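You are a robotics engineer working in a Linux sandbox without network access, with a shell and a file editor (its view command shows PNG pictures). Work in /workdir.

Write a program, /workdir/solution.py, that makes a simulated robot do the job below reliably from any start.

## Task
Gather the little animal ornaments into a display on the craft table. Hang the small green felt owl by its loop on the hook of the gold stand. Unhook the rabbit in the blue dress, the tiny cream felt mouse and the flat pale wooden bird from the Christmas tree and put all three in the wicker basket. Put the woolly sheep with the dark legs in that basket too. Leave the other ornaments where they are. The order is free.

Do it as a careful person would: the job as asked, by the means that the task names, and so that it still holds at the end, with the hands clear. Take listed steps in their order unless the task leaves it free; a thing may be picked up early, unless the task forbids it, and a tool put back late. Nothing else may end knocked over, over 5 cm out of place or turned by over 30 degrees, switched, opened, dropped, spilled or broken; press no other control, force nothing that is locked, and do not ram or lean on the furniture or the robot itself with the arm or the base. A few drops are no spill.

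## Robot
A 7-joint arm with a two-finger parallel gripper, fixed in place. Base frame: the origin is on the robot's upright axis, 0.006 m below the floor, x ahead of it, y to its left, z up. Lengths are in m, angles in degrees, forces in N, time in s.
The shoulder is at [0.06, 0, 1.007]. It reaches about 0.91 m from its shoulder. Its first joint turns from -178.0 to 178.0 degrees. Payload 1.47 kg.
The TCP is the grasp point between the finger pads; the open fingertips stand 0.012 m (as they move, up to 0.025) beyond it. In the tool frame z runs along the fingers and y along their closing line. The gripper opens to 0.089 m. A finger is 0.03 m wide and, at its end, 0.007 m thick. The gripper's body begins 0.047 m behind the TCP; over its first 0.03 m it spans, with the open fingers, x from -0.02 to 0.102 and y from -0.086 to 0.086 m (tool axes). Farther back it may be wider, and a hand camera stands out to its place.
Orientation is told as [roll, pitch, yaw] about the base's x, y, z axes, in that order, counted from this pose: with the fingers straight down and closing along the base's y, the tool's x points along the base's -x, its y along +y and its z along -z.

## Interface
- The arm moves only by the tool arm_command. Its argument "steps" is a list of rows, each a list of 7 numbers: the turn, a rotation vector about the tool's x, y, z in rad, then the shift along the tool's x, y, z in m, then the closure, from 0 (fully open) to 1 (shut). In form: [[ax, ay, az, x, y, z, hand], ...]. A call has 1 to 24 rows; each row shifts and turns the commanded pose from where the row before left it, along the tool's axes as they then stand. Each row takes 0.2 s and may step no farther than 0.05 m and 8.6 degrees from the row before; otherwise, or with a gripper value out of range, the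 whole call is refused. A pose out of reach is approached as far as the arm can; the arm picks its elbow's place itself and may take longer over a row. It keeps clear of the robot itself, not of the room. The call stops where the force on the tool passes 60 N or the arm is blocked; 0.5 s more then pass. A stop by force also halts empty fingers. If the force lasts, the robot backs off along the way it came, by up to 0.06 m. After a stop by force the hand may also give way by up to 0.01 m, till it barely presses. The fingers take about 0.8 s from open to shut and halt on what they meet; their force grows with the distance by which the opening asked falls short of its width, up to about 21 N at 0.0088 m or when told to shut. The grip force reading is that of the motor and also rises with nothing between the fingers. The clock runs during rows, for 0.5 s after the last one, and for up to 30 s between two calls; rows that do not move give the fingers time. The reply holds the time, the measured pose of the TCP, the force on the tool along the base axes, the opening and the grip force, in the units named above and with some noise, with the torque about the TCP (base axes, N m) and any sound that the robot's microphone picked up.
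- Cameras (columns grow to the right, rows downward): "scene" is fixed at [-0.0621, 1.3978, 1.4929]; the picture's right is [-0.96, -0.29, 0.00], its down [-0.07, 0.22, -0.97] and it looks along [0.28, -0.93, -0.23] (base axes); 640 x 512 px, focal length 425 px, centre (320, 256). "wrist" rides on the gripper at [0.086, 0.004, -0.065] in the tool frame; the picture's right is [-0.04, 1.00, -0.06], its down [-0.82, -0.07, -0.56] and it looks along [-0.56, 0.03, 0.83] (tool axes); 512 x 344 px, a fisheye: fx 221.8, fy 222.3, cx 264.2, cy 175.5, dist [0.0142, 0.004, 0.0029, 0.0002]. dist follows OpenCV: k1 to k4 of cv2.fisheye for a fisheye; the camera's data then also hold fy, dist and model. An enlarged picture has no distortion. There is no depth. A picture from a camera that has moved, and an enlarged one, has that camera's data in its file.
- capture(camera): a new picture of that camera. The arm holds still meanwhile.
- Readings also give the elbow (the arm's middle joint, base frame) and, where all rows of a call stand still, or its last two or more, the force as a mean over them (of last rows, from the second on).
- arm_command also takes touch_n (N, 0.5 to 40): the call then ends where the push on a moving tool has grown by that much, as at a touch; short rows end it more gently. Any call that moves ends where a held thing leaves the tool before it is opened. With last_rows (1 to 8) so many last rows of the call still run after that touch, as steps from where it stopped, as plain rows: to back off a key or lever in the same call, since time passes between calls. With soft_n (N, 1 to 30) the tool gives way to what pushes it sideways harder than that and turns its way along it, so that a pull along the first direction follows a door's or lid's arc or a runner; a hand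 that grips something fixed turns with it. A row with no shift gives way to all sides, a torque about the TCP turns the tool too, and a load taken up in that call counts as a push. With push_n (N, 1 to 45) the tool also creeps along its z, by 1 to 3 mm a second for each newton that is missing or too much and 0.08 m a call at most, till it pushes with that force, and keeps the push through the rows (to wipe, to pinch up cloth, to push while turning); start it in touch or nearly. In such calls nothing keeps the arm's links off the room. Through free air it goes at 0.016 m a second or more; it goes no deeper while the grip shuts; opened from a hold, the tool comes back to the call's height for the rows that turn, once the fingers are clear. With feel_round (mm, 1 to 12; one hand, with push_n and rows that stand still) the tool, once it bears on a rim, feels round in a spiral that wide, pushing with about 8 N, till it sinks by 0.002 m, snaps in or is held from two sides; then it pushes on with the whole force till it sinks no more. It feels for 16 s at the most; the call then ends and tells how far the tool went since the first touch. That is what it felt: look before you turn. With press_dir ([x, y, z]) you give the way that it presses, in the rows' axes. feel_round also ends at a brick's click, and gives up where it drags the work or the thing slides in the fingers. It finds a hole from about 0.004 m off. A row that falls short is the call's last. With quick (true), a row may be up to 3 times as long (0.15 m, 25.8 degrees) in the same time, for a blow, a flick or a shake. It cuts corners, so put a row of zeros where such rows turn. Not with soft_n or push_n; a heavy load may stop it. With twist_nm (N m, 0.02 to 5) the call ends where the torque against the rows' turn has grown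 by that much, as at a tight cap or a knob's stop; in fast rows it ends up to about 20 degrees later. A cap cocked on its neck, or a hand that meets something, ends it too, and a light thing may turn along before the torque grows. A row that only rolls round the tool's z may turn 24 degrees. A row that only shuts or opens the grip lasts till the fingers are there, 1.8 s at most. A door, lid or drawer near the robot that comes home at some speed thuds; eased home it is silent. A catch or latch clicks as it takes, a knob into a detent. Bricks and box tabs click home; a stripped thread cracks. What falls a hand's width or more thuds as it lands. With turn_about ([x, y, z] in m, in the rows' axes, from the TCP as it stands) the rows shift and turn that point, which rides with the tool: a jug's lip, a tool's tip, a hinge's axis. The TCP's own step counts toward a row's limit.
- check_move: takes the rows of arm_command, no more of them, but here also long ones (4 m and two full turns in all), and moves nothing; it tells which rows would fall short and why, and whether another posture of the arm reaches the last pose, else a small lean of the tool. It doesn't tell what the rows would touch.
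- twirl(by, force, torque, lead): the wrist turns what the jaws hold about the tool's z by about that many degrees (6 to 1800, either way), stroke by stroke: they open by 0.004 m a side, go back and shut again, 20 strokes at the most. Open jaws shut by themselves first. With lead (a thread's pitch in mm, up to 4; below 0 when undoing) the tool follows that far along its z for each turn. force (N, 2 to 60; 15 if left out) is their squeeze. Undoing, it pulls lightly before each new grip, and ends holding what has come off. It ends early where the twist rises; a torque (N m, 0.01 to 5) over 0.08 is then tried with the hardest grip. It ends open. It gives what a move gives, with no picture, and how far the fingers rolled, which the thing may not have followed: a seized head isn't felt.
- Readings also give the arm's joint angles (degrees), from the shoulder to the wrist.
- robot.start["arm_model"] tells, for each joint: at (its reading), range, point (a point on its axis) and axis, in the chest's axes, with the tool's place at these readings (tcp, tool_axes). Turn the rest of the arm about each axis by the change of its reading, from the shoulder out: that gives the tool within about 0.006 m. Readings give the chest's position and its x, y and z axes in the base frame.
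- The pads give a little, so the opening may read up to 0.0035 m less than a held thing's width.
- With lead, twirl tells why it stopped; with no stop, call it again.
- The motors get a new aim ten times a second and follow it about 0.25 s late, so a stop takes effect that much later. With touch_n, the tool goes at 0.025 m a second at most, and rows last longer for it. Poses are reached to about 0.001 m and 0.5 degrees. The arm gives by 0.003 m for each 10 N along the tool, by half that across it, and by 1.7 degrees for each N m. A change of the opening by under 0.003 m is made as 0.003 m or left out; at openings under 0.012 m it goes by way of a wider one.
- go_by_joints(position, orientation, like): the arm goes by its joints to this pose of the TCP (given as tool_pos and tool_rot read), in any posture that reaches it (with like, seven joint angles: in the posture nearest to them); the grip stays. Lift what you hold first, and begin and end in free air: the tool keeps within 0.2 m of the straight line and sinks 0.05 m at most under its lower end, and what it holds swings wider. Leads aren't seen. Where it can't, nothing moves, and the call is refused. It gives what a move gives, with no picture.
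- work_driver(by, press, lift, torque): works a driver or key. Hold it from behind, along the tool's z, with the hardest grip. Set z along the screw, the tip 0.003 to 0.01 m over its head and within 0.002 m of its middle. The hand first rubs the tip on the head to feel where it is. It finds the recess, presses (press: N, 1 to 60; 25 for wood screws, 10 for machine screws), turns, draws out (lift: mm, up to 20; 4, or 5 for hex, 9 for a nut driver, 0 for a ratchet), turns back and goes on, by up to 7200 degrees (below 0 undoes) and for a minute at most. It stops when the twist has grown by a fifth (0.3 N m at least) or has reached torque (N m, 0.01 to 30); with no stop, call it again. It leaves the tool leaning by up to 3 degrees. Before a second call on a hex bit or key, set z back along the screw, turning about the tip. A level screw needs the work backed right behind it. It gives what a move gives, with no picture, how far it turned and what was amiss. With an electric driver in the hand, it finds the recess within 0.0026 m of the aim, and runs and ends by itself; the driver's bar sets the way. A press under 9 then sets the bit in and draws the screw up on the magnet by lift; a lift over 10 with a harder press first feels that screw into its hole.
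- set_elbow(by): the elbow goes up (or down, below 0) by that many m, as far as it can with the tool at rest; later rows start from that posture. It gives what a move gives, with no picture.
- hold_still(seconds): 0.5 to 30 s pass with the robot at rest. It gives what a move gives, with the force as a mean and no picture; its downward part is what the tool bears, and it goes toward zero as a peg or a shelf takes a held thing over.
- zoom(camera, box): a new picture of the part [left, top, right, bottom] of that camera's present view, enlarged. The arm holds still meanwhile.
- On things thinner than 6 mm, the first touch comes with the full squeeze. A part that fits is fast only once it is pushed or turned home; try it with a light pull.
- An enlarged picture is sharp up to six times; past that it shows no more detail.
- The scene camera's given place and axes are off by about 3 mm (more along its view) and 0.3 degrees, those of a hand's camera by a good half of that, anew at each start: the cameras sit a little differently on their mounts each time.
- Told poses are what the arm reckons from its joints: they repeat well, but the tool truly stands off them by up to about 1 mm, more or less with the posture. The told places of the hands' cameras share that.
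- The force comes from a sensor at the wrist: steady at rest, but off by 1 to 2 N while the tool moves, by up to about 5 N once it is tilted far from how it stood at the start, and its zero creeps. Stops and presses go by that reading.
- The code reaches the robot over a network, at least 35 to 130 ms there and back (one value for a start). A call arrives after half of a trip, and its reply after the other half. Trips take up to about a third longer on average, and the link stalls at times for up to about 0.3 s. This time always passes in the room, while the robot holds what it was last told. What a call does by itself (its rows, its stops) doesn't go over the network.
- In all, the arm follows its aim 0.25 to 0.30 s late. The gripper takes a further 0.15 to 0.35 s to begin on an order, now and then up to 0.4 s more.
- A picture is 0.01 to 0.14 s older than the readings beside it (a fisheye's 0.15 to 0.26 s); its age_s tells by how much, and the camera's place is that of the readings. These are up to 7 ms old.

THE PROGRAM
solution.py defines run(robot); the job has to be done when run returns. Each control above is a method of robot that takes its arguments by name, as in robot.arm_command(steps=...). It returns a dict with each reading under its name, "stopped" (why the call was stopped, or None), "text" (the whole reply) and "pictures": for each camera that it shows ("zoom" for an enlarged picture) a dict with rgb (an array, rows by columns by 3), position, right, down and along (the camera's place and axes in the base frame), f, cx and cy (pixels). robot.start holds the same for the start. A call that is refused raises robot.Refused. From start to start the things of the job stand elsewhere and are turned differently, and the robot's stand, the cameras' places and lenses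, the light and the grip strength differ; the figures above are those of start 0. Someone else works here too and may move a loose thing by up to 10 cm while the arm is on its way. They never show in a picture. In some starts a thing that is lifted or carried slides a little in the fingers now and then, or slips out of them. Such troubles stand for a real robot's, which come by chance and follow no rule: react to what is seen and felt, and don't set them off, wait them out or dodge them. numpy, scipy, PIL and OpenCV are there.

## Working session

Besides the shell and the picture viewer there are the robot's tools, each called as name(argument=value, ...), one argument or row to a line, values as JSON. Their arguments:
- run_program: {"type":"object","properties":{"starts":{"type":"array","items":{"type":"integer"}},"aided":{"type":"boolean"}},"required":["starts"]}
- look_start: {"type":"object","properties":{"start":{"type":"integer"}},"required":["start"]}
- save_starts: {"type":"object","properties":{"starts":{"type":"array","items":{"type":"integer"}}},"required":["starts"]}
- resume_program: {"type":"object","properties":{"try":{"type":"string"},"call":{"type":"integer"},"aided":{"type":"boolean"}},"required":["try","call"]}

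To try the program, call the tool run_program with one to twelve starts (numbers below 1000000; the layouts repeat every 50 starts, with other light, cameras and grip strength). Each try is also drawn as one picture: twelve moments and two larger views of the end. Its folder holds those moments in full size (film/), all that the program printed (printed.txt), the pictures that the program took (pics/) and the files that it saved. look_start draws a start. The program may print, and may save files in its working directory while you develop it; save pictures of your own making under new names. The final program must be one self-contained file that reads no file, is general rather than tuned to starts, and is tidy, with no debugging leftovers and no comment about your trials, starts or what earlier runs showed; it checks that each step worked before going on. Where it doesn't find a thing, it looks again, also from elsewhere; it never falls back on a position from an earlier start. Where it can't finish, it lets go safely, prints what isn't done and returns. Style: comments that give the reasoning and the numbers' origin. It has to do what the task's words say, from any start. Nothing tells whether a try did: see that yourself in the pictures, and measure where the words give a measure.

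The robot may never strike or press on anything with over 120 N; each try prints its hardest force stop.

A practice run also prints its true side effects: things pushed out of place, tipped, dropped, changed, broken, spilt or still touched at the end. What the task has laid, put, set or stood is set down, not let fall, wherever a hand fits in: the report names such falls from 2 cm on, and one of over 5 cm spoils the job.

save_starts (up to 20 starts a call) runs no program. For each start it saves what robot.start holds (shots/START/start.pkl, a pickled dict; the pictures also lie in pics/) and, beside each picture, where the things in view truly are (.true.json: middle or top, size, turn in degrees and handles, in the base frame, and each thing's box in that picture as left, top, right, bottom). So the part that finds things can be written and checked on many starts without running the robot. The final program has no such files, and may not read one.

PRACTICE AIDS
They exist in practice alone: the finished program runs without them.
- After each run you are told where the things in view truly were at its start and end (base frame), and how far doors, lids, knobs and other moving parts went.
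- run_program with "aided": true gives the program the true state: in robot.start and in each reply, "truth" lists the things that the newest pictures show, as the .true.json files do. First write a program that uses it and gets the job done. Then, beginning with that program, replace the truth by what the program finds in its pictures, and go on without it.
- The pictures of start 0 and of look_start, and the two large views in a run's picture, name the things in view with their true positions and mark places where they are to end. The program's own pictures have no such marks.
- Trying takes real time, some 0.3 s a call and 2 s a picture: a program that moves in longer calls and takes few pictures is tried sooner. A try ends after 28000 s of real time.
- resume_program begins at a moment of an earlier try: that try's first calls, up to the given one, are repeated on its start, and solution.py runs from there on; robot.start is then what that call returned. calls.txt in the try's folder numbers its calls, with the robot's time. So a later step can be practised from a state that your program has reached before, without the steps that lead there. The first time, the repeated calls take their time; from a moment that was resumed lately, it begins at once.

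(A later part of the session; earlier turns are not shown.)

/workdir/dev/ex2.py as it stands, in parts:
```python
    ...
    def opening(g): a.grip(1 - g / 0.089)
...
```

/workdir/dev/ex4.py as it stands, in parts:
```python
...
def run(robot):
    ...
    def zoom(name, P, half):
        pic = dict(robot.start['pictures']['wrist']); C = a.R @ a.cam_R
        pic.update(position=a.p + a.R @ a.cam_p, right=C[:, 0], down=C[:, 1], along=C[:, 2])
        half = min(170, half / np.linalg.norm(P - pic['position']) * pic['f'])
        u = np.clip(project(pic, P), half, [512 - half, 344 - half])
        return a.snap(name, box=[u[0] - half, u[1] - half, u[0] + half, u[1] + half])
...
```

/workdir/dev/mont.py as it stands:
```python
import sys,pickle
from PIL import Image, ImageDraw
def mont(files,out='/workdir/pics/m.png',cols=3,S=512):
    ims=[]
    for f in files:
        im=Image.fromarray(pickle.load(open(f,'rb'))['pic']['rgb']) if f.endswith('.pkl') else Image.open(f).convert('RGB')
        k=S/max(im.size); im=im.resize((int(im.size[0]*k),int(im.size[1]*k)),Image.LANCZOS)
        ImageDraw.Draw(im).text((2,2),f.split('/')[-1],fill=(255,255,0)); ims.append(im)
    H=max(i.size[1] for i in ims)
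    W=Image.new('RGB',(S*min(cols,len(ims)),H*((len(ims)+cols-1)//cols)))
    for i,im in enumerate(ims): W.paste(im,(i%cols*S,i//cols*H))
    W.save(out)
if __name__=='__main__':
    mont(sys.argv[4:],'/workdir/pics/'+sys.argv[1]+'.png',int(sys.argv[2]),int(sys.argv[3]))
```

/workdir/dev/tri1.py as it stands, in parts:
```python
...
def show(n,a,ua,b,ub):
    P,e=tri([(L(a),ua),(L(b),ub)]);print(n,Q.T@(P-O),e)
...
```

run_program(
  starts=[10,51,102,4,8,9,12,14,15,21,25,26],
  aided=true,
)

```text
start 10: the program ran to its end; ended at 91 s after 76 calls; force stops 0; side effects: none; picture: runs/008_start10/film.png
truly, at the start (base frame, m): felt owl ornament middle [0.41, 0.587, 0.781], turned 50.0 degrees; display stand hook top [0.491, 0.744, 1.069], turned -114.0 degrees; wooden bird ornament middle [0.592, 0.059, 1.398], turned -40.0 degrees; wicker basket middle [0.181, 0.68, 0.816], turned -14.0 degrees; felt rabbit ornament middle [0.656, 0.003, 1.597], turned -40.0 degrees; felt mouse ornament middle [0.626, 0.079, 1.525], turned -40.0 degrees; felt sheep ornament middle [0.352, 0.473, 0.779], turned 52.0 degrees; large lace bow middle [0.511, -0.051, 1.133], turned -40.0 degrees; large ribbon bow middle [0.54, -0.128, 1.246], turned -40.0 degrees; pink paper honeycomb drop middle [0.577, -0.117, 1.071], turned -40.0 degrees; knitted skate ornament middle [0.608, -0.17, 1.332], turned -40.0 degrees; white paper honeycomb drop middle [0.569, -0.229, 1.056], turned -40.0 degrees; large bead garland middle [0.733, -0.123, 1.23]
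truly, at the end (base frame, m): felt owl ornament middle [0.41, 0.587, 0.781], turned 50.0 degrees; display stand hook top [0.491, 0.744, 1.069], turned -114.0 degrees; wooden bird ornament middle [0.592, 0.059, 1.398], turned -40.0 degrees; wicker basket middle [0.181, 0.68, 0.816], turned -14.0 degrees; felt rabbit ornament middle [0.656, 0.003, 1.597], turned -40.0 degrees; felt mouse ornament middle [0.626, 0.079, 1.525], turned -40.0 degrees; felt sheep ornament middle [0.352, 0.473, 0.779], turned 52.0 degrees; mint bauble middle [0.708, 0.126, 1.592], turned -40.0 degrees; felt bird ornament middle [0.703, 0.02, 1.717], turned -40.0 degrees; large ribbon bow middle [0.54, -0.128, 1.246], turned -40.0 degrees; teal paper honeycomb ball middle [0.736, 0.292, 1.31], turned -40.0 degrees; small bead garland middle [0.773, -0.01, 1.492]
truly, parts that move: right table drawer slides from 0 (shut) to 320 (open) mm: 0 at the start, 0 to 0 on the way, 0 at the end; green fold-out ornament cover turns from 0 (shut) to 355 (open) degrees: -0 at the start, -0 to -0 on the way, -0 at the end

start 51: the program ran to its end; ended at 78 s after 76 calls; force stops 0; side effects: none; picture: runs/008_start51/film.png
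truly, at the start (base frame, m): felt owl ornament middle [0.468, 0.383, 0.77], turned 45.0 degrees; display stand hook top [0.575, 0.567, 1.058], turned -122.0 degrees; wicker basket middle [0.232, 0.564, 0.805], turned -59.0 degrees; felt rabbit ornament middle [0.643, -0.223, 1.586], turned -47.0 degrees; felt mouse ornament middle [0.623, -0.143, 1.514], turned -47.0 degrees; felt sheep ornament middle [0.4, 0.282, 0.769], turned 47.0 degrees; large lace bow middle [0.492, -0.258, 1.123], turned -47.0 degrees; large ribbon bow middle [0.512, -0.338, 1.235], turned -47.0 degrees; pink paper honeycomb drop middle [0.55, -0.332, 1.06], turned -47.0 degrees; teal paper honeycomb ball middle [0.758, 0.054, 1.299], turned -47.0 degrees
truly, at the end (base frame, m): felt owl ornament middle [0.468, 0.383, 0.77], turned 45.0 degrees; display stand hook top [0.575, 0.567, 1.058], turned -122.0 degrees; wooden bird ornament middle [0.587, -0.159, 1.387], turned -47.0 degrees; wicker basket middle [0.232, 0.564, 0.805], turned -59.0 degrees; felt rabbit ornament middle [0.643, -0.223, 1.586], turned -47.0 degrees; felt mouse ornament middle [0.623, -0.143, 1.514], turned -47.0 degrees; felt sheep ornament middle [0.4, 0.282, 0.769], turned 47.0 degrees; mint bauble middle [0.71, -0.107, 1.581], turned -47.0 degrees
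truly, parts that move: green fold-out ornament cover turns from 0 (shut) to 355 (open) degrees: -0 at the start, -0 to -0 on the way, -0 at the end

start 102: the program ran to its end; ended at 80 s after 76 calls; force stops 0; side effects: none; picture: runs/008_start102/film.png
truly, at the start (base frame, m): felt owl ornament middle [0.392, 0.319, 0.782], turned 47.0 degrees; display stand hook top [0.502, 0.495, 1.071], turned -152.0 degrees; wicker basket middle [0.162, 0.462, 0.817], turned -10.0 degrees; felt rabbit ornament middle [0.591, -0.28, 1.598], turned -45.0 degrees; felt mouse ornament middle [0.568, -0.202, 1.526], turned -45.0 degrees; felt sheep ornament middle [0.321, 0.209, 0.781], turned 51.0 degrees; large lace bow middle [0.442, -0.322, 1.135], turned -45.0 degrees; teal paper honeycomb ball middle [0.695, 0.002, 1.311], turned -45.0 degrees; large ribbon bow middle [0.465, -0.401, 1.247], turned -45.0 degrees; pink paper honeycomb drop middle [0.503, -0.393, 1.072], turned -45.0 degrees
truly, at the end (base frame, m): felt owl ornament middle [0.392, 0.319, 0.782], turned 47.0 degrees; display stand hook top [0.502, 0.495, 1.071], turned -152.0 degrees; wooden bird ornament middle [0.532, -0.219, 1.399], turned -45.0 degrees; wicker basket middle [0.162, 0.462, 0.817], turned -10.0 degrees; felt rabbit ornament middle [0.591, -0.28, 1.598], turned -45.0 degrees; felt mouse ornament middle [0.568, -0.202, 1.526], turned -45.0 degrees; felt sheep ornament middle [0.321, 0.209, 0.781], turned 51.0 degrees; teal paper honeycomb ball middle [0.695, 0.002, 1.311], turned -45.0 degrees; mint bauble middle [0.653, -0.161, 1.593], turned -45.0 degrees
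truly, parts that move: green fold-out ornament cover turns from 0 (shut) to 355 (open) degrees: -0 at the start, -0 to -0 on the way, -0 at the end

start 4: the program ran to its end; ended at 82 s after 76 calls; force stops 0; side effects: none; picture: runs/008_start4/film.png
truly, at the start (base frame, m): felt owl ornament middle [0.536, 0.016, 0.783], turned 1.0 degrees; display stand hook top [0.754, 0.037, 1.072], turned -177.0 degrees; wooden bird ornament middle [0.259, -0.466, 1.401], turned -89.0 degrees; wicker basket middle [0.524, 0.333, 0.817], turned 80.0 degrees; felt rabbit ornament middle [0.258, -0.551, 1.6], turned -89.0 degrees; felt mouse ornament middle [0.296, -0.479, 1.528], turned -89.0 degrees; felt sheep ornament middle [0.415, -0.014, 0.782], turned 3.0 degrees
truly, at the end (base frame, m): felt owl ornament middle [0.536, 0.016, 0.783], turned 1.0 degrees; display stand hook top [0.754, 0.037, 1.072], turned -177.0 degrees; wooden bird ornament middle [0.259, -0.466, 1.401], turned -89.0 degrees; wicker basket middle [0.524, 0.333, 0.817], turned 80.0 degrees; felt rabbit ornament middle [0.258, -0.551, 1.6], turned -89.0 degrees; felt mouse ornament middle [0.296, -0.479, 1.528], turned -89.0 degrees; felt sheep ornament middle [0.415, -0.014, 0.782], turned 3.0 degrees
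truly, parts that move: green fold-out ornament cover turns from 0 (shut) to 355 (open) degrees: -0 at the start, -0 to -0 on the way, -0 at the end; right table drawer slides from 0 (shut) to 320 (open) mm: 0 at the start, 0 to 0 on the way, 0 at the end; brown fold-out ornament cover turns from 0 (shut) to 355 (open) degrees: 354.8 at the start, 354.8 to 354.8 on the way, 354.8 at the end

start 8: the program ran to its end; ended at 79 s after 76 calls; force stops 0; side effects: none; picture: runs/008_start8/film.png
truly, at the start (base frame, m): felt owl ornament middle [0.612, 0.079, 0.768], turned 5.0 degrees; display stand hook top [0.816, 0.112, 1.057], turned -165.0 degrees; wicker basket middle [0.503, 0.284, 0.804], turned -98.0 degrees; felt rabbit ornament middle [0.351, -0.495, 1.585], turned -88.0 degrees; felt mouse ornament middle [0.387, -0.422, 1.513], turned -88.0 degrees; felt sheep ornament middle [0.494, 0.046, 0.768], turned 6.0 degrees; large lace bow middle [0.214, -0.424, 1.122], turned -88.0 degrees; teal paper honeycomb ball middle [0.619, -0.359, 1.298], turned -88.0 degrees
truly, at the end (base frame, m): felt owl ornament middle [0.612, 0.079, 0.768], turned 5.0 degrees; display stand hook top [0.816, 0.112, 1.057], turned -165.0 degrees; wooden bird ornament middle [0.35, -0.41, 1.386], turned -88.0 degrees; wicker basket middle [0.503, 0.284, 0.804], turned -98.0 degrees; felt rabbit ornament middle [0.351, -0.495, 1.585], turned -88.0 degrees; felt mouse ornament middle [0.387, -0.422, 1.513], turned -88.0 degrees; felt sheep ornament middle [0.494, 0.046, 0.768], turned 6.0 degrees
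truly, parts that move: right table drawer slides from 0 (shut) to 320 (open) mm: 0 at the start, 0 to 0 on the way, 0 at the end; green fold-out ornament cover turns from 0 (shut) to 355 (open) degrees: -0 at the start, -0 to -0 on the way, -0 at the end

start 9: the program ran to its end; ended at 82 s after 76 calls; force stops 0; side effects: none; picture: runs/008_start9/film.png
truly, at the start (base frame, m): felt owl ornament middle [0.409, 0.372, 0.772], turned 40.0 degrees; display stand hook top [0.538, 0.527, 1.061], turned -145.0 degrees; wooden bird ornament middle [0.483, -0.178, 1.39], turned -52.0 degrees; wicker basket middle [0.187, 0.542, 0.808], turned 32.0 degrees; felt rabbit ornament middle [0.534, -0.246, 1.588], turned -52.0 degrees; felt mouse ornament middle [0.521, -0.165, 1.516], turned -52.0 degrees; felt sheep ornament middle [0.333, 0.277, 0.771], turned 42.0 degrees; large lace bow middle [0.381, -0.269, 1.125], turned -52.0 degrees; teal paper honeycomb ball middle [0.672, 0.021, 1.301], turned -52.0 degrees; large ribbon bow middle [0.395, -0.35, 1.238], turned -52.0 degrees; pink paper honeycomb drop middle [0.433, -0.347, 1.062], turned -52.0 degrees; knitted skate ornament middle [0.453, -0.406, 1.324], turned -52.0 degrees
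truly, at the end (base frame, m): felt owl ornament middle [0.409, 0.372, 0.772], turned 40.0 degrees; display stand hook top [0.538, 0.527, 1.061], turned -145.0 degrees; wooden bird ornament middle [0.483, -0.178, 1.39], turned -52.0 degrees; wicker basket middle [0.187, 0.542, 0.808], turned 32.0 degrees; felt rabbit ornament middle [0.534, -0.246, 1.588], turned -52.0 degrees; felt mouse ornament middle [0.521, -0.165, 1.516], turned -52.0 degrees; felt sheep ornament middle [0.333, 0.277, 0.771], turned 42.0 degrees; mint bauble middle [0.611, -0.136, 1.583], turned -52.0 degrees; teal paper honeycomb ball middle [0.672, 0.021, 1.301], turned -52.0 degrees
truly, parts that move: green fold-out ornament cover turns from 0 (shut) to 355 (open) degrees: -0 at the start, -0 to -0 on the way, -0 at the end

start 12: the program ran to its end; ended at 85 s after 76 calls; force stops 0; side effects: none; picture: runs/008_start12/film.png
truly, at the start (base frame, m): felt owl ornament middle [0.508, 0.414, 0.775], turned 39.0 degrees; display stand hook top [0.63, 0.553, 1.064], turned -129.0 degrees; wicker basket middle [0.245, 0.644, 0.809], turned -39.0 degrees; felt rabbit ornament middle [0.634, -0.205, 1.592], turned -52.0 degrees; felt sheep ornament middle [0.431, 0.317, 0.774], turned 42.0 degrees; large lace bow middle [0.481, -0.228, 1.128], turned -52.0 degrees; large ribbon bow middle [0.495, -0.309, 1.241], turned -52.0 degrees; pink paper honeycomb drop middle [0.533, -0.306, 1.066], turned -52.0 degrees; knitted skate ornament middle [0.553, -0.364, 1.327], turned -52.0 degrees
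truly, at the end (base frame, m): felt owl ornament middle [0.508, 0.414, 0.775], turned 39.0 degrees; display stand hook top [0.63, 0.553, 1.064], turned -129.0 degrees; wooden bird ornament middle [0.583, -0.136, 1.393], turned -52.0 degrees; wicker basket middle [0.245, 0.644, 0.809], turned -39.0 degrees; felt rabbit ornament middle [0.634, -0.205, 1.592], turned -52.0 degrees; felt sheep ornament middle [0.431, 0.317, 0.774], turned 42.0 degrees; mint bauble middle [0.71, -0.094, 1.587], turned -52.0 degrees
truly, parts that move: green fold-out ornament cover turns from 0 (shut) to 355 (open) degrees: -0 at the start, -0 to -0 on the way, -0 at the end; right table drawer slides from 0 (shut) to 320 (open) mm: 0 at the start, 0 to 0 on the way, 0 at the end

start 14: the program ran to its end; ended at 87 s after 76 calls; force stops 0; side effects: none; picture: runs/008_start14/film.png
truly, at the start (base frame, m): felt owl ornament middle [0.571, 0.015, 0.766], turned -2.0 degrees; display stand hook top [0.803, 0.018, 1.055], turned 163.0 degrees; wooden bird ornament middle [0.267, -0.451, 1.384], turned -93.0 degrees; wicker basket middle [0.535, 0.295, 0.799], turned 103.0 degrees; felt rabbit ornament middle [0.261, -0.536, 1.582], turned -93.0 degrees; felt mouse ornament middle [0.304, -0.466, 1.51], turned -92.0 degrees; felt sheep ornament middle [0.449, -0.009, 0.765], turned 0.0 degrees
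truly, at the end (base frame, m): felt owl ornament middle [0.571, 0.015, 0.766], turned -2.0 degrees; display stand hook top [0.803, 0.018, 1.055], turned 163.0 degrees; wooden bird ornament middle [0.267, -0.451, 1.384], turned -93.0 degrees; wicker basket middle [0.535, 0.295, 0.799], turned 103.0 degrees; felt rabbit ornament middle [0.261, -0.536, 1.582], turned -93.0 degrees; felt mouse ornament middle [0.304, -0.466, 1.51], turned -92.0 degrees; felt sheep ornament middle [0.449, -0.009, 0.765], turned 0.0 degrees
truly, parts that move: green fold-out ornament cover turns from 0 (shut) to 355 (open) degrees: -0 at the start, -0 to -0 on the way, -0 at the end; right table drawer slides from 0 (shut) to 320 (open) mm: 0 at the start, 0 to 0 on the way, 0 at the end

start 15: the program ran to its end; ended at 81 s after 76 calls; force stops 0; side effects: none; picture: runs/008_start15/film.png
truly, at the start (base frame, m): felt owl ornament middle [0.431, 0.313, 0.765], turned 46.0 degrees; display stand hook top [0.553, 0.463, 1.054], turned -117.0 degrees; wooden bird ornament middle [0.568, -0.226, 1.382], turned -45.0 degrees; wicker basket middle [0.152, 0.501, 0.799], turned 50.0 degrees; felt rabbit ornament middle [0.626, -0.288, 1.581], turned -45.0 degrees; felt mouse ornament middle [0.603, -0.209, 1.509], turned -45.0 degrees; felt sheep ornament middle [0.366, 0.208, 0.764], turned 47.0 degrees; large lace bow middle [0.477, -0.328, 1.118], turned -45.0 degrees; teal paper honeycomb ball middle [0.732, -0.006, 1.294], turned -45.0 degrees; large ribbon bow middle [0.5, -0.407, 1.23], turned -45.0 degrees; pink paper honeycomb drop middle [0.537, -0.4, 1.055], turned -45.0 degrees; knitted skate ornament middle [0.564, -0.456, 1.317], turned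 -45.0 degrees; mint bauble middle [0.689, -0.169, 1.576], turned -45.0 degrees; bauble middle [0.744, 0.156, 1.035], turned -45.0 degrees; large bead garland middle [0.692, -0.42, 1.214]
truly, at the end (base frame, m): felt owl ornament middle [0.431, 0.313, 0.765], turned 46.0 degrees; display stand hook top [0.553, 0.463, 1.054], turned -117.0 degrees; wooden bird ornament middle [0.568, -0.226, 1.382], turned -45.0 degrees; wicker basket middle [0.152, 0.501, 0.799], turned 50.0 degrees; felt rabbit ornament middle [0.626, -0.288, 1.581], turned -45.0 degrees; felt mouse ornament middle [0.603, -0.209, 1.509], turned -45.0 degrees; felt sheep ornament middle [0.366, 0.208, 0.764], turned 47.0 degrees
truly, parts that move: green fold-out ornament cover turns from 0 (shut) to 355 (open) degrees: -0 at the start, -0 to -0 on the way, -0 at the end

start 21: the program ran to its end; ended at 83 s after 76 calls; force stops 0; side effects: none; picture: runs/008_start21/film.png
truly, at the start (base frame, m): felt owl ornament middle [0.396, 0.401, 0.768], turned 49.0 degrees; display stand hook top [0.509, 0.559, 1.057], turned -150.0 degrees; wooden bird ornament middle [0.543, -0.135, 1.386], turned -44.0 degrees; wicker basket middle [0.181, 0.522, 0.802], turned -69.0 degrees; felt rabbit ornament middle [0.602, -0.196, 1.584], turned -44.0 degrees; felt mouse ornament middle [0.578, -0.117, 1.512], turned -44.0 degrees; felt sheep ornament middle [0.332, 0.296, 0.767], turned 51.0 degrees; large lace bow middle [0.453, -0.238, 1.121], turned -44.0 degrees; large ribbon bow middle [0.477, -0.317, 1.234], turned -44.0 degrees; teal paper honeycomb ball middle [0.703, 0.087, 1.297], turned -44.0 degrees; pink paper honeycomb drop middle [0.515, -0.309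, 1.058], turned -44.0 degrees; knitted skate ornament middle [0.542, -0.365, 1.32], turned -44.0 degrees
truly, at the end (base frame, m): felt owl ornament middle [0.396, 0.401, 0.768], turned 49.0 degrees; display stand hook top [0.509, 0.559, 1.057], turned -150.0 degrees; wooden bird ornament middle [0.543, -0.135, 1.386], turned -44.0 degrees; wicker basket middle [0.181, 0.522, 0.802], turned -69.0 degrees; felt rabbit ornament middle [0.602, -0.196, 1.584], turned -44.0 degrees; felt mouse ornament middle [0.578, -0.117, 1.512], turned -44.0 degrees; felt sheep ornament middle [0.332, 0.296, 0.767], turned 51.0 degrees; mint bauble middle [0.663, -0.076, 1.579], turned -44.0 degrees; teal paper honeycomb ball middle [0.703, 0.087, 1.297], turned -44.0 degrees
truly, parts that move: green fold-out ornament cover turns from 0 (shut) to 355 (open) degrees: -0 at the start, -0 to -0 on the way, -0 at the end; right table drawer slides from 0 (shut) to 320 (open) mm: 0 at the start, 0 to 0 on the way, 0 at the end

start 25: the program ran to its end; ended at 86 s after 76 calls; force stops 0; side effects: none; picture: runs/008_start25/film.png
truly, at the start (base frame, m): felt owl ornament middle [0.367, 0.422, 0.783], turned 46.0 degrees; display stand hook top [0.484, 0.604, 1.072], turned -121.0 degrees; wicker basket middle [0.033, 0.644, 0.818], turned -44.0 degrees; felt rabbit ornament middle [0.56, -0.179, 1.6], turned -46.0 degrees; felt mouse ornament middle [0.538, -0.1, 1.528], turned -45.0 degrees; felt sheep ornament middle [0.303, 0.318, 0.783], turned 49.0 degrees; large lace bow middle [0.411, -0.219, 1.137], turned -46.0 degrees; large ribbon bow middle [0.433, -0.298, 1.249], turned -46.0 degrees; teal paper honeycomb ball middle [0.667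, 0.101, 1.313], turned -46.0 degrees; pink paper honeycomb drop middle [0.471, -0.291, 1.074], turned -46.0 degrees; knitted skate ornament middle [0.497, -0.347, 1.335], turned -46.0 degrees
truly, at the end (base frame, m): felt owl ornament middle [0.367, 0.422, 0.783], turned 46.0 degrees; display stand hook top [0.484, 0.604, 1.072], turned -121.0 degrees; wooden bird ornament middle [0.502, -0.117, 1.401], turned -46.0 degrees; wicker basket middle [0.033, 0.644, 0.818], turned -44.0 degrees; felt rabbit ornament middle [0.56, -0.179, 1.6], turned -46.0 degrees; felt mouse ornament middle [0.538, -0.1, 1.528], turned -45.0 degrees; felt sheep ornament middle [0.303, 0.318, 0.783], turned 49.0 degrees; mint bauble middle [0.624, -0.061, 1.595], turned -46.0 degrees; teal paper honeycomb ball middle [0.667, 0.101, 1.313], turned -46.0 degrees
truly, parts that move: green fold-out ornament cover turns from 0 (shut) to 355 (open) degrees: -0 at the start, -0 to -0 on the way, -0 at the end

start 26: the program ran to its end; ended at 83 s after 76 calls; force stops 0; side effects: none; picture: runs/008_start26/film.png
truly, at the start (base frame, m): felt owl ornament middle [0.549, -0.026, 0.782], turned -1.0 degrees; display stand hook top [0.737, 0.015, 1.071], turned -165.0 degrees; wooden bird ornament middle [0.249, -0.494, 1.4], turned -92.0 degrees; wicker basket middle [0.49, 0.18, 0.818], turned 92.0 degrees; felt rabbit ornament middle [0.243, -0.579, 1.599], turned -92.0 degrees; felt mouse ornament middle [0.285, -0.509, 1.527], turned -92.0 degrees; felt sheep ornament middle [0.427, -0.05, 0.782], turned 0.0 degrees
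truly, at the end (base frame, m): felt owl ornament middle [0.549, -0.026, 0.782], turned -1.0 degrees; display stand hook top [0.737, 0.015, 1.071], turned -165.0 degrees; wooden bird ornament middle [0.249, -0.494, 1.4], turned -92.0 degrees; wicker basket middle [0.49, 0.18, 0.818], turned 92.0 degrees; felt rabbit ornament middle [0.243, -0.579, 1.599], turned -92.0 degrees; felt mouse ornament middle [0.285, -0.509, 1.527], turned -92.0 degrees; felt sheep ornament middle [0.427, -0.05, 0.782], turned 0.0 degrees
truly, parts that move: right table drawer slides from 0 (shut) to 320 (open) mm: 0 at the start, 0 to 0 on the way, 0 at the end; green fold-out ornament cover turns from 0 (shut) to 355 (open) degrees: -0 at the start, -0 to -0 on the way, -0 at the end
```

```bash
cd /workdir/runs; grep -E "EXTRA|STOP" 008*/log.txt | cut -c1-170; head -5 008_start10/log.txt | cut -c1-100; grep -h "^\[" 008*/log.txt | awk 'NR%3==1' | head -12 | tr '\n' ' '
python3 ../dev/mont.py m 5 320 008_start{51,102,4,8,9}/owl0.pkl 008_start{12,14,15,21,25}/sheep1.pkl 008_start{51,102,4,8,9}/rab2.pkl
```

```text
move err 1 q [-86. -53.  34.  96.  34. 127. 118.] F [-0.3 -0.5  0.5] gap 0.0
move err 1 q [-71. -40.  62.  74.  41. 120.  77.] F [ 0.  -0.4 -0.1] gap 0.0
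move err 1 q [-51. -20.  69.  78.  20. 108. -16.] F [-0.3  0.2  0.2] gap 0.0
[-45.0, -15.8, 68.2, 78.4, 15.5, 107.0, -12.8]
joints [0.3817 0.27   1.22  ] err [0.0007 0.     0.0004] q [ 39.5  -3.5   0.4  78.3   0.  105.3  -0.
[-45.0, -15.8, 68.2, 78.4, 15.5, 107.0, -12.8] [66.4, -4.3, -24.4, 78.8, -1.7, 104.8, 1.1] [58.7, -4.1, -17.4, 78.9, -1.3, 105.0, 0.9] [52.7, -4.1, -11.7, 79.0, -1.1, 104.8, 0.8] [79.1, -5.0, -36.0, 79.0, -2.9, 104.8, 2.4] [59.0, -3.9, -17.8, 78.5, -1.1, 105.1, 0.8] [36.2, -3.8, 3.4, 78.8, 0.5, 104.9, -0.2] [84.2, -5.0, -40.8, 78.5, -3.2, 105.2, 2.6] [67.5, -4.4, -25.8, 78.8, -1.4, 104.9, 1.2] [71.2, -4.6, -28.8, 78.9, -2.0, 105.0, 1.7] [65.6, -4.4, -23.7, 79.0, -1.8, 104.8, 1.4] [58.6, -4.1, -17.4, 78.9, -1.0, 105.0, 0.9] 
```

View /workdir/pics/m.png

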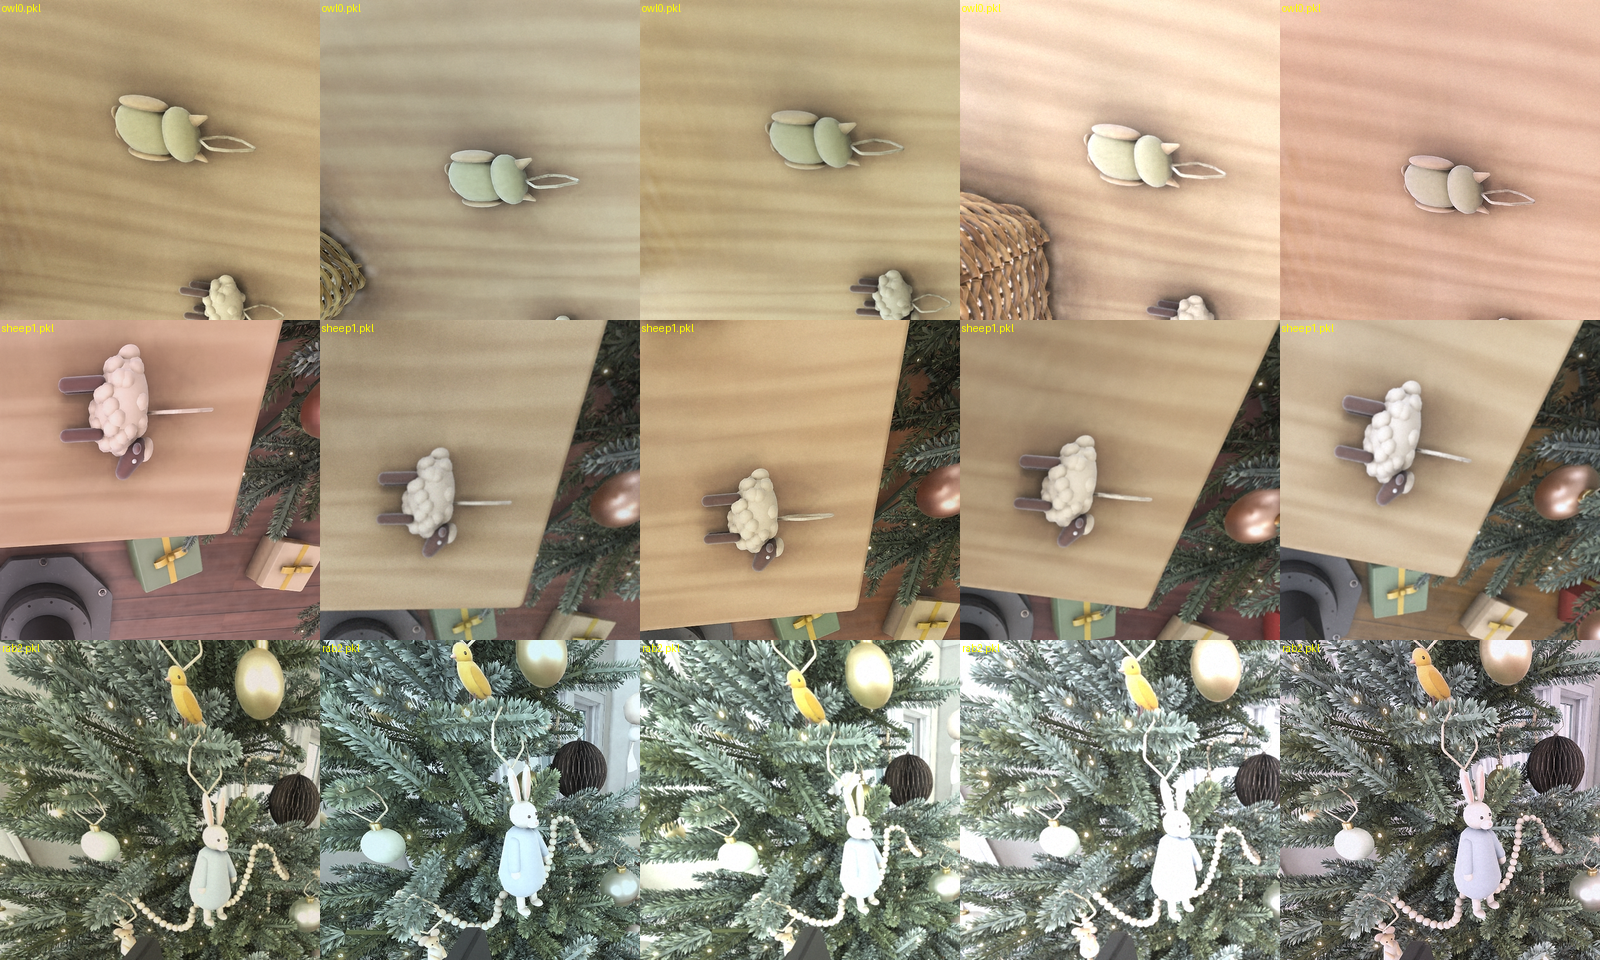

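```bash
mkdir -p /workdir/src && cd /workdir/src && cat > a_geometry.py <<'E'
import cv2
import numpy as np
from scipy import ndimage
from scipy.spatial.transform import Rotation

# ----------------------------------------------------------------------------
# Geometry
# ----------------------------------------------------------------------------

X, Y, UP = np.eye(3)
MM = 0.001


def unit(v):
    v = np.asarray(v, float)
    return v / np.linalg.norm(v, axis=-1, keepdims=True)


def level(v):
    """The horizontal part of a vector."""
    return np.asarray(v, float) * [1, 1, 0]


def heading(degrees):
    a = np.radians(degrees)
    return np.stack([np.cos(a), np.sin(a), np.zeros_like(a)], -1)


def bearing(v):
    return float(np.degrees(np.arctan2(v[1], v[0])))


def wrap(degrees, period=360):
    return (degrees + period / 2) % period - period / 2


def turn(axis, degrees):
    """Rotation matrix about an axis; a stack of them for an array of angles."""
    return Rotation.from_rotvec(np.multiply.outer(np.radians(degrees), axis)).as_matrix()


def angle_between(R0, R1):
    return float(np.degrees(Rotation.from_matrix(R0.T @ R1).magnitude()))


def distance(a, b):
    return float(np.linalg.norm(np.subtract(a, b)))


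def along_polyline(corners, spacing):
    """Evenly spread points on a polyline, and its direction at each."""
    points, directions = [], []
    for a, b in zip(corners[:-1], corners[1:]):
        n = max(1, round(distance(a, b) / spacing))
        points += [a + (b - a) * (i + 0.5) / n for i in range(n)]
        directions += [unit(b - a)] * n
    return np.array(points), np.array(directions)


def placed(points, positions, rotations):
    """Model points (m, 3) under each of n poses: (n, m, 3)."""
    return positions[:, None] + points @ np.swapaxes(rotations, -1, -2)


def grid(*axes):
    """All combinations of the given values, one a row."""
    return np.stack(np.meshgrid(*axes, indexing="ij"), -1).reshape(-1, len(axes))


def climb(score, guess, spread, rounds=10, samples=300):
    """Maximise score (rows of parameters -> values) near a guess by a shrinking random search."""
    random = np.random.default_rng(0)
    elite = np.atleast_2d(np.asarray(guess, float))
    for shrink in np.geomspace(1, 0.05, rounds):
        parents = elite[random.integers(len(elite), size=samples)]
        tried = np.vstack([elite, parents + random.normal(size=parents.shape) * spread * shrink])
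        values = score(tried)
        elite = tried[np.argsort(-values)[:8]]
    return elite[0], float(values.max())


def best_apart(points, values, spacing, count):
    """Indices of the highest values whose points keep a spacing from each other."""
    values, chosen = np.array(values, float), []
    while len(chosen) < count and np.isfinite(values).any():
        chosen.append(int(np.argmax(values)))
        values[np.linalg.norm(points - points[chosen[-1]], axis=1) < spacing] = -np.inf
    return chosen


# ----------------------------------------------------------------------------
# Pictures
# ----------------------------------------------------------------------------


def blur(image, sigma):
    return cv2.GaussianBlur(np.asarray(image, np.float32), (0, 0), sigma)


def ramp(value, low, high):
    """0 at low, 1 at high, straight between and flat beyond."""
    return np.clip((value - low) / (high - low), 0, 1)


class View:
    """A picture with its camera's data."""

    def __init__(self, picture):
        self.rgb = np.asarray(picture["rgb"], np.float32)
        self.eye = np.array(picture["position"], float)
        self.axes = np.column_stack([picture["right"], picture["down"], picture["along"]])
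        self.focal = np.array([picture["f"], picture.get("fy", picture["f"])])
        self.centre = np.array([picture["cx"], picture["cy"]])
        self.fisheye = picture["dist"] if picture.get("model") == "fisheye" else None
        self.size = np.array(self.rgb.shape[1::-1])

    def project(self, points):
        d = (points - self.eye) @ self.axes
        if self.fisheye is None:
            scale = 1 / np.maximum(d[..., 2], 1e-6)
        else:
            off_axis = np.maximum(np.hypot(d[..., 0], d[..., 1]), 1e-9)
            angle = np.arctan2(off_axis, d[..., 2])
            scale = angle * np.polyval([*self.fisheye[::-1], 1], angle**2) / off_axis
        return self.centre + self.focal * d[..., :2] * scale[..., None]

    def pixels(self, length, point):
        """About how many pixels a length spans at a point."""
        if self.fisheye is None:
            return length * self.focal[0] / max((point - self.eye) @ self.axes[:, 2], 0.01)
        return length * self.focal[0] / distance(point, self.eye)

    def sample(self, image, points, outside=0.0):
        """The values that an image of this view has where the points show."""
        # Pixel middles lie at half steps; OpenCV takes maps of limited width, hence the folding.
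        uv = (self.project(points) - 0.5).reshape(-1, 2).astype(np.float32)
        folded = np.pad(uv, ((0, -len(uv) % 1024), (0, 0))).reshape(-1, 1024, 2)
        values = cv2.remap(np.asarray(image, np.float32), folded, None, cv2.INTER_LINEAR,
                           borderValue=(outside,) * 4)
        return values.reshape(-1, *image.shape[2:])[:len(uv)].reshape(points.shape[:-1] + image.shape[2:])

    def tones(self, sigma=0.7):
        """Brightness, redness (R over G) and yellowness (G over B) as logarithms.

        Exposure and colour cast then only add constants, which drop out against a reference
        in the same picture.
        """
        r, g, b = np.moveaxis(np.log(blur(self.rgb, sigma) + 8), -1, 0)
        return np.dstack([(r + g + b) / 3, r - g, g - b])
E
cd ../dev && cat > data.py <<'E'
import glob,pickle,sys,time
for f in sorted(glob.glob('/workdir/src/*.py')): exec(compile(open(f).read(),f,'exec'))
from PIL import Image
np.set_printoptions(precision=2,suppress=True,linewidth=200)
RUNS=sorted(glob.glob('/workdir/runs/008_start*'))+[f'/workdir/runs/007_start{s}' for s in (3,5,19)]
def load(r,n): return View(pickle.load(open(f'{r}/{n}.pkl','rb'))['pic'])
def truth(r):
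    T=pickle.load(open(f'{r}/bird2.pkl','rb'))['truth'];rb=T['felt rabbit ornament']
    return T,np.array(rb['centre']),turn(UP,rb['yaw']+90)
def tile(ims,cols,name='m'):
    ims=[np.clip(i if i.ndim==3 else np.dstack([i]*3),0,255).astype(np.uint8) for i in ims]
    h=max(i.shape[0] for i in ims);w=max(i.shape[1] for i in ims)
    W=np.zeros((h*((len(ims)+cols-1)//cols),w*cols,3),np.uint8)
    for k,i in enumerate(ims): W[k//cols*h:k//cols*h+i.shape[0],k%cols*w:k%cols*w+i.shape[1]]=i
    Image.fromarray(W).save(f'/workdir/pics/{name}.png')
E
cat > rect.py <<'E'
from data import *
ims=[]
def patch(v,P,a,b,lo,hi,step):
    us=np.arange(lo[0],hi[0],step);hs=np.arange(hi[1],lo[1],-step)
    im=v.sample(v.rgb,P+MM*(us[None,:,None]*a+hs[:,None,None]*b)).copy()
    for u in range(-100,100,10):
        for h in range(-150,100,10):
            x,y=int(round((u-lo[0])/step)),int(round((hi[1]-h)/step))
            cv2.circle(im,(x,y),2 if u==0 and h==0 else 1,(255,0,0),-1)
    return im
r='/workdir/runs/008_start51';T,O,Q=truth(r)
v=load(r,'rab2');P=O+Q@[.001,0,.043];ims.append(patch(v,P,unit(np.cross(P-v.eye,UP)),UP,(-50,-135),(50,45),.33))
v=load(r,'mouse2');P=O+Q@[.042,.075,-.073];ims.append(patch(v,P,Q@heading(225),UP,(-25,-45),(25,45),.165))
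v=load(r,'bird2');P=O+Q@[.005,.088,-.204];ims.append(patch(v,P,Q@heading(265),UP,(-36,-45),(36,45),.2))
o=T['felt owl ornament'];ax=heading(o['yaw']-90);P=np.array(o['centre'])+.008*ax+.003*UP
v=load(r,'owl1');ims.append(patch(v,P,np.cross(ax,UP),ax,(-25,-55),(25,40),.18))
o=T['felt sheep ornament'];ax=heading(o['yaw']-90);P=np.array(o['centre'])+.008*ax+.003*UP
v=load(r,'sheep1');ims.append(patch(v,P,np.cross(ax,UP),ax,(-35,-55),(35,40),.2))
tile(ims,5)
E
python3 rect.py
```

```text
(no output)
```

View /workdir/pics/m.png

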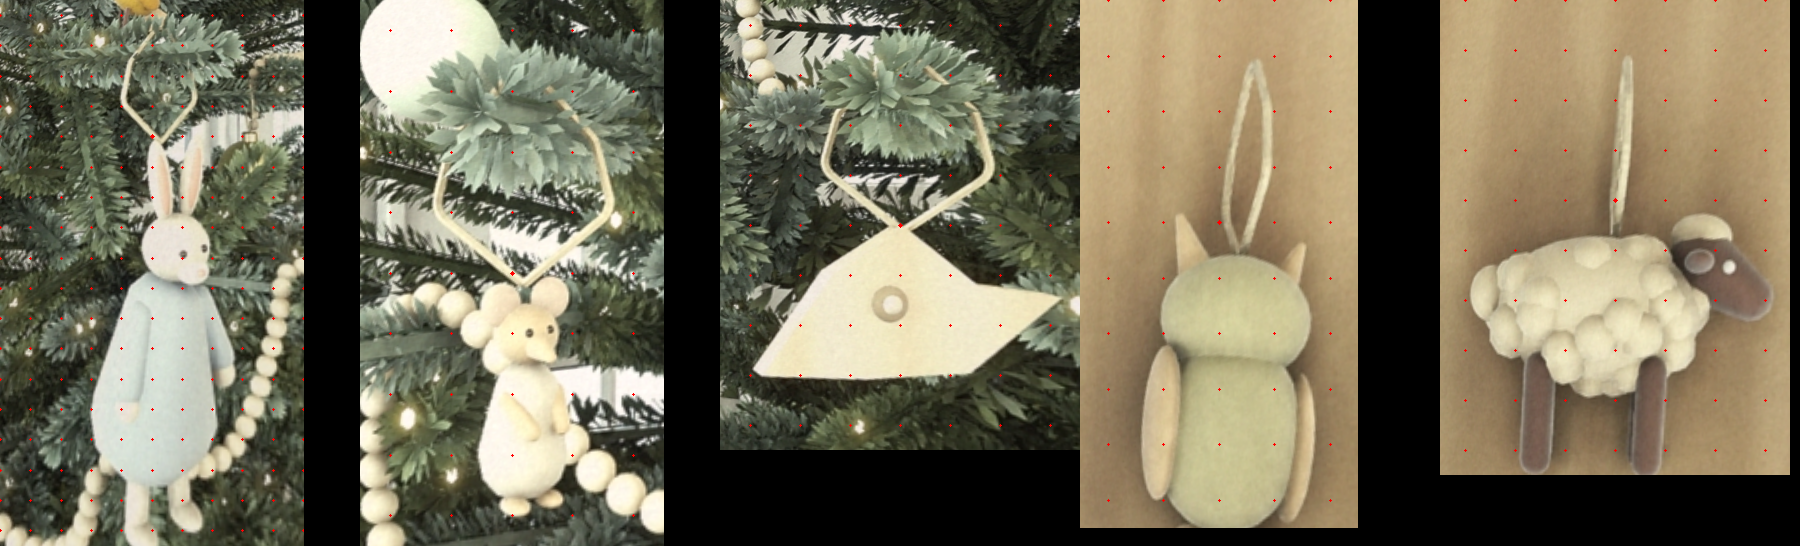

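```bash
cd /workdir/src && cat > b_tree.py <<'E'


# ----------------------------------------------------------------------------
# Seeing the ornaments on the tree
# ----------------------------------------------------------------------------
# Shapes are the things' own dimensions, measured on pictures rectified to scale. An ornament's
# frame has its origin at the knot, where the loop meets the body: z runs up through the loop,
# y across it and x through its opening.

# All ornaments have the same stiff loop, 28 mm wide and 35 mm tall, of 1.8 mm cord.
LOOP = MM * np.array([(0, 0, 0), (0, 14, 12), (0, 12.5, 23), (0, 2, 34), (0, -2, 34),
                      (0, -12.5, 23), (0, -14, 12), (0, 0, 0)])
LOOP_MIDDLE = 17 * MM * UP
CORD = 1.8 * MM

# The round animals as (height, radius) in mm, from head to hem.
PROFILES = {
    "rabbit": [(-27, 7.5), (-34, 11), (-41, 9.5), (-50, 13), (-70, 17.5), (-88, 20.5),
               (-100, 19), (-108, 14)],
    "mouse": [(-3, 5.5), (-8, 5.2), (-13.5, 4), (-18, 5.5), (-28, 7.2), (-33, 5)],
}
# The bird is a plate; its outline as (across, height) in mm, from the knot by tail and beak.
BIRD_OUTLINE = MM * np.array([(0, 0), (-16, -9), (-29, -30), (14, -29), (32, -14), (15, -12), (0, 0)])


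class TreeView(View):
    """A picture of the tree, with maps of what stands out from the needles."""

    def __init__(self, picture):
        super().__init__(picture)
        # Needles fill most of the picture. Ornaments and cord are brighter and redder than they
        # are, and stay so when overexposure has bleached their own colours.
        rgb = blur(self.rgb, 0.7)
        red, green = rgb[..., 0], rgb[..., 1]
        needles = red < np.percentile(red, 70)
        pale = red + 1.5 * np.minimum(red - green * red[needles].mean() / green[needles].mean(), 20)
        pale = np.where(red > 235, np.maximum(pale, red), pale)
        dull, bright = np.percentile(pale, [40, 99])
        self.pale = (pale - dull) / (bright - dull)
        self.solid = ramp(cv2.morphologyEx(self.pale, cv2.MORPH_OPEN, np.ones((3, 3))), 0.35, 0.7)


def line_contrast(view, image, points, directions, thickness):
    """How much an image is higher on a thin line than on the higher of its two sides."""
    aside = 1.1 * thickness * unit(np.cross(points - view.eye, directions) + 1e-9)
    beside = np.maximum(view.sample(image, points + aside), view.sample(image, points - aside))
    return view.sample(image, points) - beside


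def hanging_loop_score(views, knots, yaws):
    """Evidence for a loop over each knot. Needles hide its top, so only the lower part counts."""
    points, directions = along_polyline(LOOP, 3 * MM)
    lower = (points[:, 2] > 2 * MM) & (points[:, 2] < 23 * MM)
    R = turn(UP, yaws)
    points, directions = placed(points[lower], knots, R), placed(directions[lower], 0 * knots, R)
    return np.mean([ramp(line_contrast(v, v.pale, points, directions, CORD), 0, 0.35).mean(1)
                    for v in views], 0)


def outline_samples(kind):
    """Points (across, height) just inside and just outside an ornament's outline."""
    if kind == "bird":
        edge, directions = along_polyline(BIRD_OUTLINE, 7 * MM)
        middle = edge.mean(0)
        inside = np.vstack([middle + 0.8 * (edge - middle), middle + 0.4 * (edge[::3] - middle)])
        return inside, edge + 5 * MM * directions[:, ::-1] * [1, -1]
    heights, radii = MM * np.array(PROFILES[kind][::-1]).T
    h = np.linspace(heights[0], heights[-1], 10)
    r = np.interp(h, heights, radii)
    margin = 2 * MM + 0.15 * radii.max()
    inside = np.vstack([np.column_stack([k * r, h]) for k in (-0.75, 0, 0.75)])
    outside = np.vstack([np.column_stack([k * (r + margin), h]) for k in (-1, 1)])
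    # Nothing hangs under the feet, which reach a fifth of the body's length below the hem.
    under = [(k * radii[0], 1.25 * heights[0]) for k in (-1, -0.3, 0.3, 1)]
    return inside, np.vstack([outside, under])


def body_score(views, kind, knots, yaws=None):
    """Pale inside the outline in every view and dark around it: 1 at best.

    The round animals show every view the same outline; the bird's plate faces along its yaw.
    """
    inside, outside = outline_samples(kind)
    filled, around = [], []
    for view in views:
        across = heading(yaws + 90) if kind == "bird" else unit(np.cross(knots - view.eye, UP))
        for samples, values in ((inside, filled), (outside, around)):
            points = knots[:, None] + samples[:, :1] * across[:, None] + samples[:, 1:] * UP
            values.append(view.sample(view.solid, points))
    return np.min(filled, 0).mean(1) - np.mean(around, (0, 2))


class Hanging:
    """An ornament on its twig, fitted near a guess at its knot."""

    def __init__(self, views, kind, knot, reach):
        self.kind = kind
        yaws = np.arange(0.0, 360, 15)

        def body(rows):
            return body_score(views, kind, rows[:, :3], rows[:, 3])

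        def loop(rows):
            return hanging_loop_score(views, rows[:, :3], rows[:, 4])

        # The body's broad peak leads to the loop's sharp one.
        rough, _ = climb(body, [[*knot, yaw] for yaw in yaws], [reach] * 3 + [10], rounds=6)
        steps = MM * np.arange(-6, 6.1, 1.5)
        rows = np.append(rough, 0) + grid(steps, steps, steps[1:-1], [0], yaws[:12])
        rows = rows[np.argsort(-loop(rows))[:300]]
        rows = rows[np.argsort(-loop(rows) - body(rows))[:8]]
        best, _ = climb(lambda r: body(r) + loop(r), rows, [1.5 * MM] * 3 + [8, 8], rounds=6)
        self.knot, self.plate_yaw, self.loop_yaw = best[:3], best[3], best[4]
        self.body, self.loop = float(body(best[None])[0]), float(loop(best[None])[0])


def pale_places(views, middle):
    """Points within 0.25 m of a place that look pale from every view."""
    steps = np.arange(-0.25, 0.25, 4 * MM, dtype=np.float32)
    places = grid(steps, steps, steps) + middle.astype(np.float32)
    for view in views:
        # A wall or a window is pale too, but has no needles near it.
        near_needles = blur(view.solid, 20) < 0.9
        places = places[view.sample(view.solid * near_needles, places) > 0.6] if len(places) else places
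    return places


def hanging_candidates(views, places, kind):
    """The likeliest ornaments of a kind among the pale places, best first."""
    if not len(places):
        return []
    knots = places - outline_samples(kind)[0][:, 1].mean() * UP
    scores = np.full(len(knots), -np.inf)
    for part in np.array_split(np.arange(len(knots)), len(knots) // 5000 + 1):
        for yaw in np.arange(0.0, 360, 30) if kind == "bird" else [0.0]:
            tried = body_score(views, kind, knots[part], np.full(len(part), yaw))
            scores[part] = np.maximum(scores[part], tried)
    fits = [Hanging(views, kind, knots[i], 4 * MM) for i in best_apart(knots, scores, 0.025, 6)]
    return sorted(fits, key=lambda fit: -fit.body - fit.loop)
E
cd ../dev && cat > t_tree.py <<'E'
from data import *
K={'rabbit':[.001,0,.043],'mouse':[.042,.075,-.073],'bird':[.005,.088,-.204]}
ims=[]
for r in RUNS:
    T,O,Q=truth(r);qy=bearing(Q[:,0])
    L=lambda n: TreeView(pickle.load(open(f'{r}/{n}.pkl','rb'))['pic'])
    vs=[L(f'treeB{i}') for i in range(4)]
    ims+=[cv2.resize(vs[2].solid*255,(320,320),interpolation=cv2.INTER_AREA)]
    t=time.time();h=bearing(O+Q@[.25,-.25,0]-[.06,0,0]);pl=pale_places(vs,np.array([.06,0,1.5])+.56*heading(h));print(r[-8:],len(pl),end=' ')
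    for k,P in K.items():
        c=hanging_candidates(vs,pl,k);e=lambda f:(Q.T@(f.knot-O)-P)*1000
        good=[f for f in c if np.linalg.norm(e(f))<15];bad=[f for f in c if np.linalg.norm(e(f))>40]
        print('|',k[0],'OK ' if good and good[0] is c[0] else 'BAD',*(['%.2f %.2f'%(good[0].body,good[0].loop)] if good else []),'vs %.2f %.2f'%(bad[0].body,bad[0].loop),end=' ')
    print(round(time.time()-t),flush=True)
tile(ims,5)
E
python3 t_tree.py
```

```text
_start10 23397 | r OK  0.53 0.82 vs 0.23 0.07 | m OK  0.75 0.52 vs 0.25 0.73 | b OK  0.97 0.55 vs 0.65 0.74 7
start102 6040 | r OK  0.45 0.47 vs 0.29 0.16 | m OK  0.55 0.70 vs 0.23 0.71 | b BAD 0.52 0.58 vs 0.58 0.71 4
_start12 16126 | r OK  0.67 0.17 vs 0.46 0.06 | m OK  0.75 0.64 vs 0.44 0.13 | b OK  0.93 0.54 vs 0.60 0.74 5
_start14 10559 | r OK  0.36 0.49 vs 0.28 0.09 | m OK  0.61 0.61 vs 0.25 0.64 | b BAD vs 0.52 0.62 5
_start15 14550 | r OK  0.40 0.32 vs 0.27 0.18 | m OK  0.57 0.46 vs 0.23 0.56 | b OK  0.60 0.45 vs 0.55 0.50 5
_start21 12157 | r OK  0.65 0.32 vs 0.28 0.15 | m OK  0.72 0.54 vs 0.32 0.09 | b BAD vs 0.52 0.52 5
_start25 9636 | r OK  0.46 0.26 vs 0.25 0.10 | m OK  0.67 0.64 vs 0.24 0.69 | b BAD 0.63 0.52 vs 0.56 0.71 5
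_start26 11780 | r OK  0.50 0.32 vs 0.36 0.08 | m OK  0.67 0.64 vs 0.27 0.54 | b BAD 0.71 0.51 vs 0.59 0.76 5
8_start4 17028 | r OK  0.41 0.21 vs 0.35 0.10 | m OK  0.62 0.57 vs 0.23 0.75 | b BAD 0.64 0.53 vs 0.53 0.73 6
_start51 13370 | r OK  0.42 0.54 vs 0.36 0.05 | m OK  0.55 0.59 vs 0.27 0.39 | b OK  0.86 0.40 vs 0.52 0.53 5
8_start8 14302 | r OK  0.59 0.49 vs 0.19 0.18 | m OK  0.54 0.42 vs 0.43 0.10 | b BAD vs 0.52 0.54 5
8_start9 8218 | r OK  0.33 0.54 vs 0.31 0.16 | m OK  0.67 0.50 vs 0.25 0.70 | b BAD vs 0.57 0.70 5
7_start3 21820 | r OK  0.45 0.39 vs 0.40 0.03 | m OK  0.58 0.47 vs 0.25 0.56 | b BAD 0.50 0.32 vs 0.53 0.55 7
7_start5 26642 | r OK  0.47 0.30 vs 0.33 0.07 | m OK  0.66 0.43 vs 0.30 0.52 | b BAD vs 0.56 0.57 7
_start19 13172 | r OK  0.42 0.35 vs 0.31 0.21 | m OK  0.58 0.66 vs 0.24 0.87 | b BAD vs 0.57 0.85 5
```

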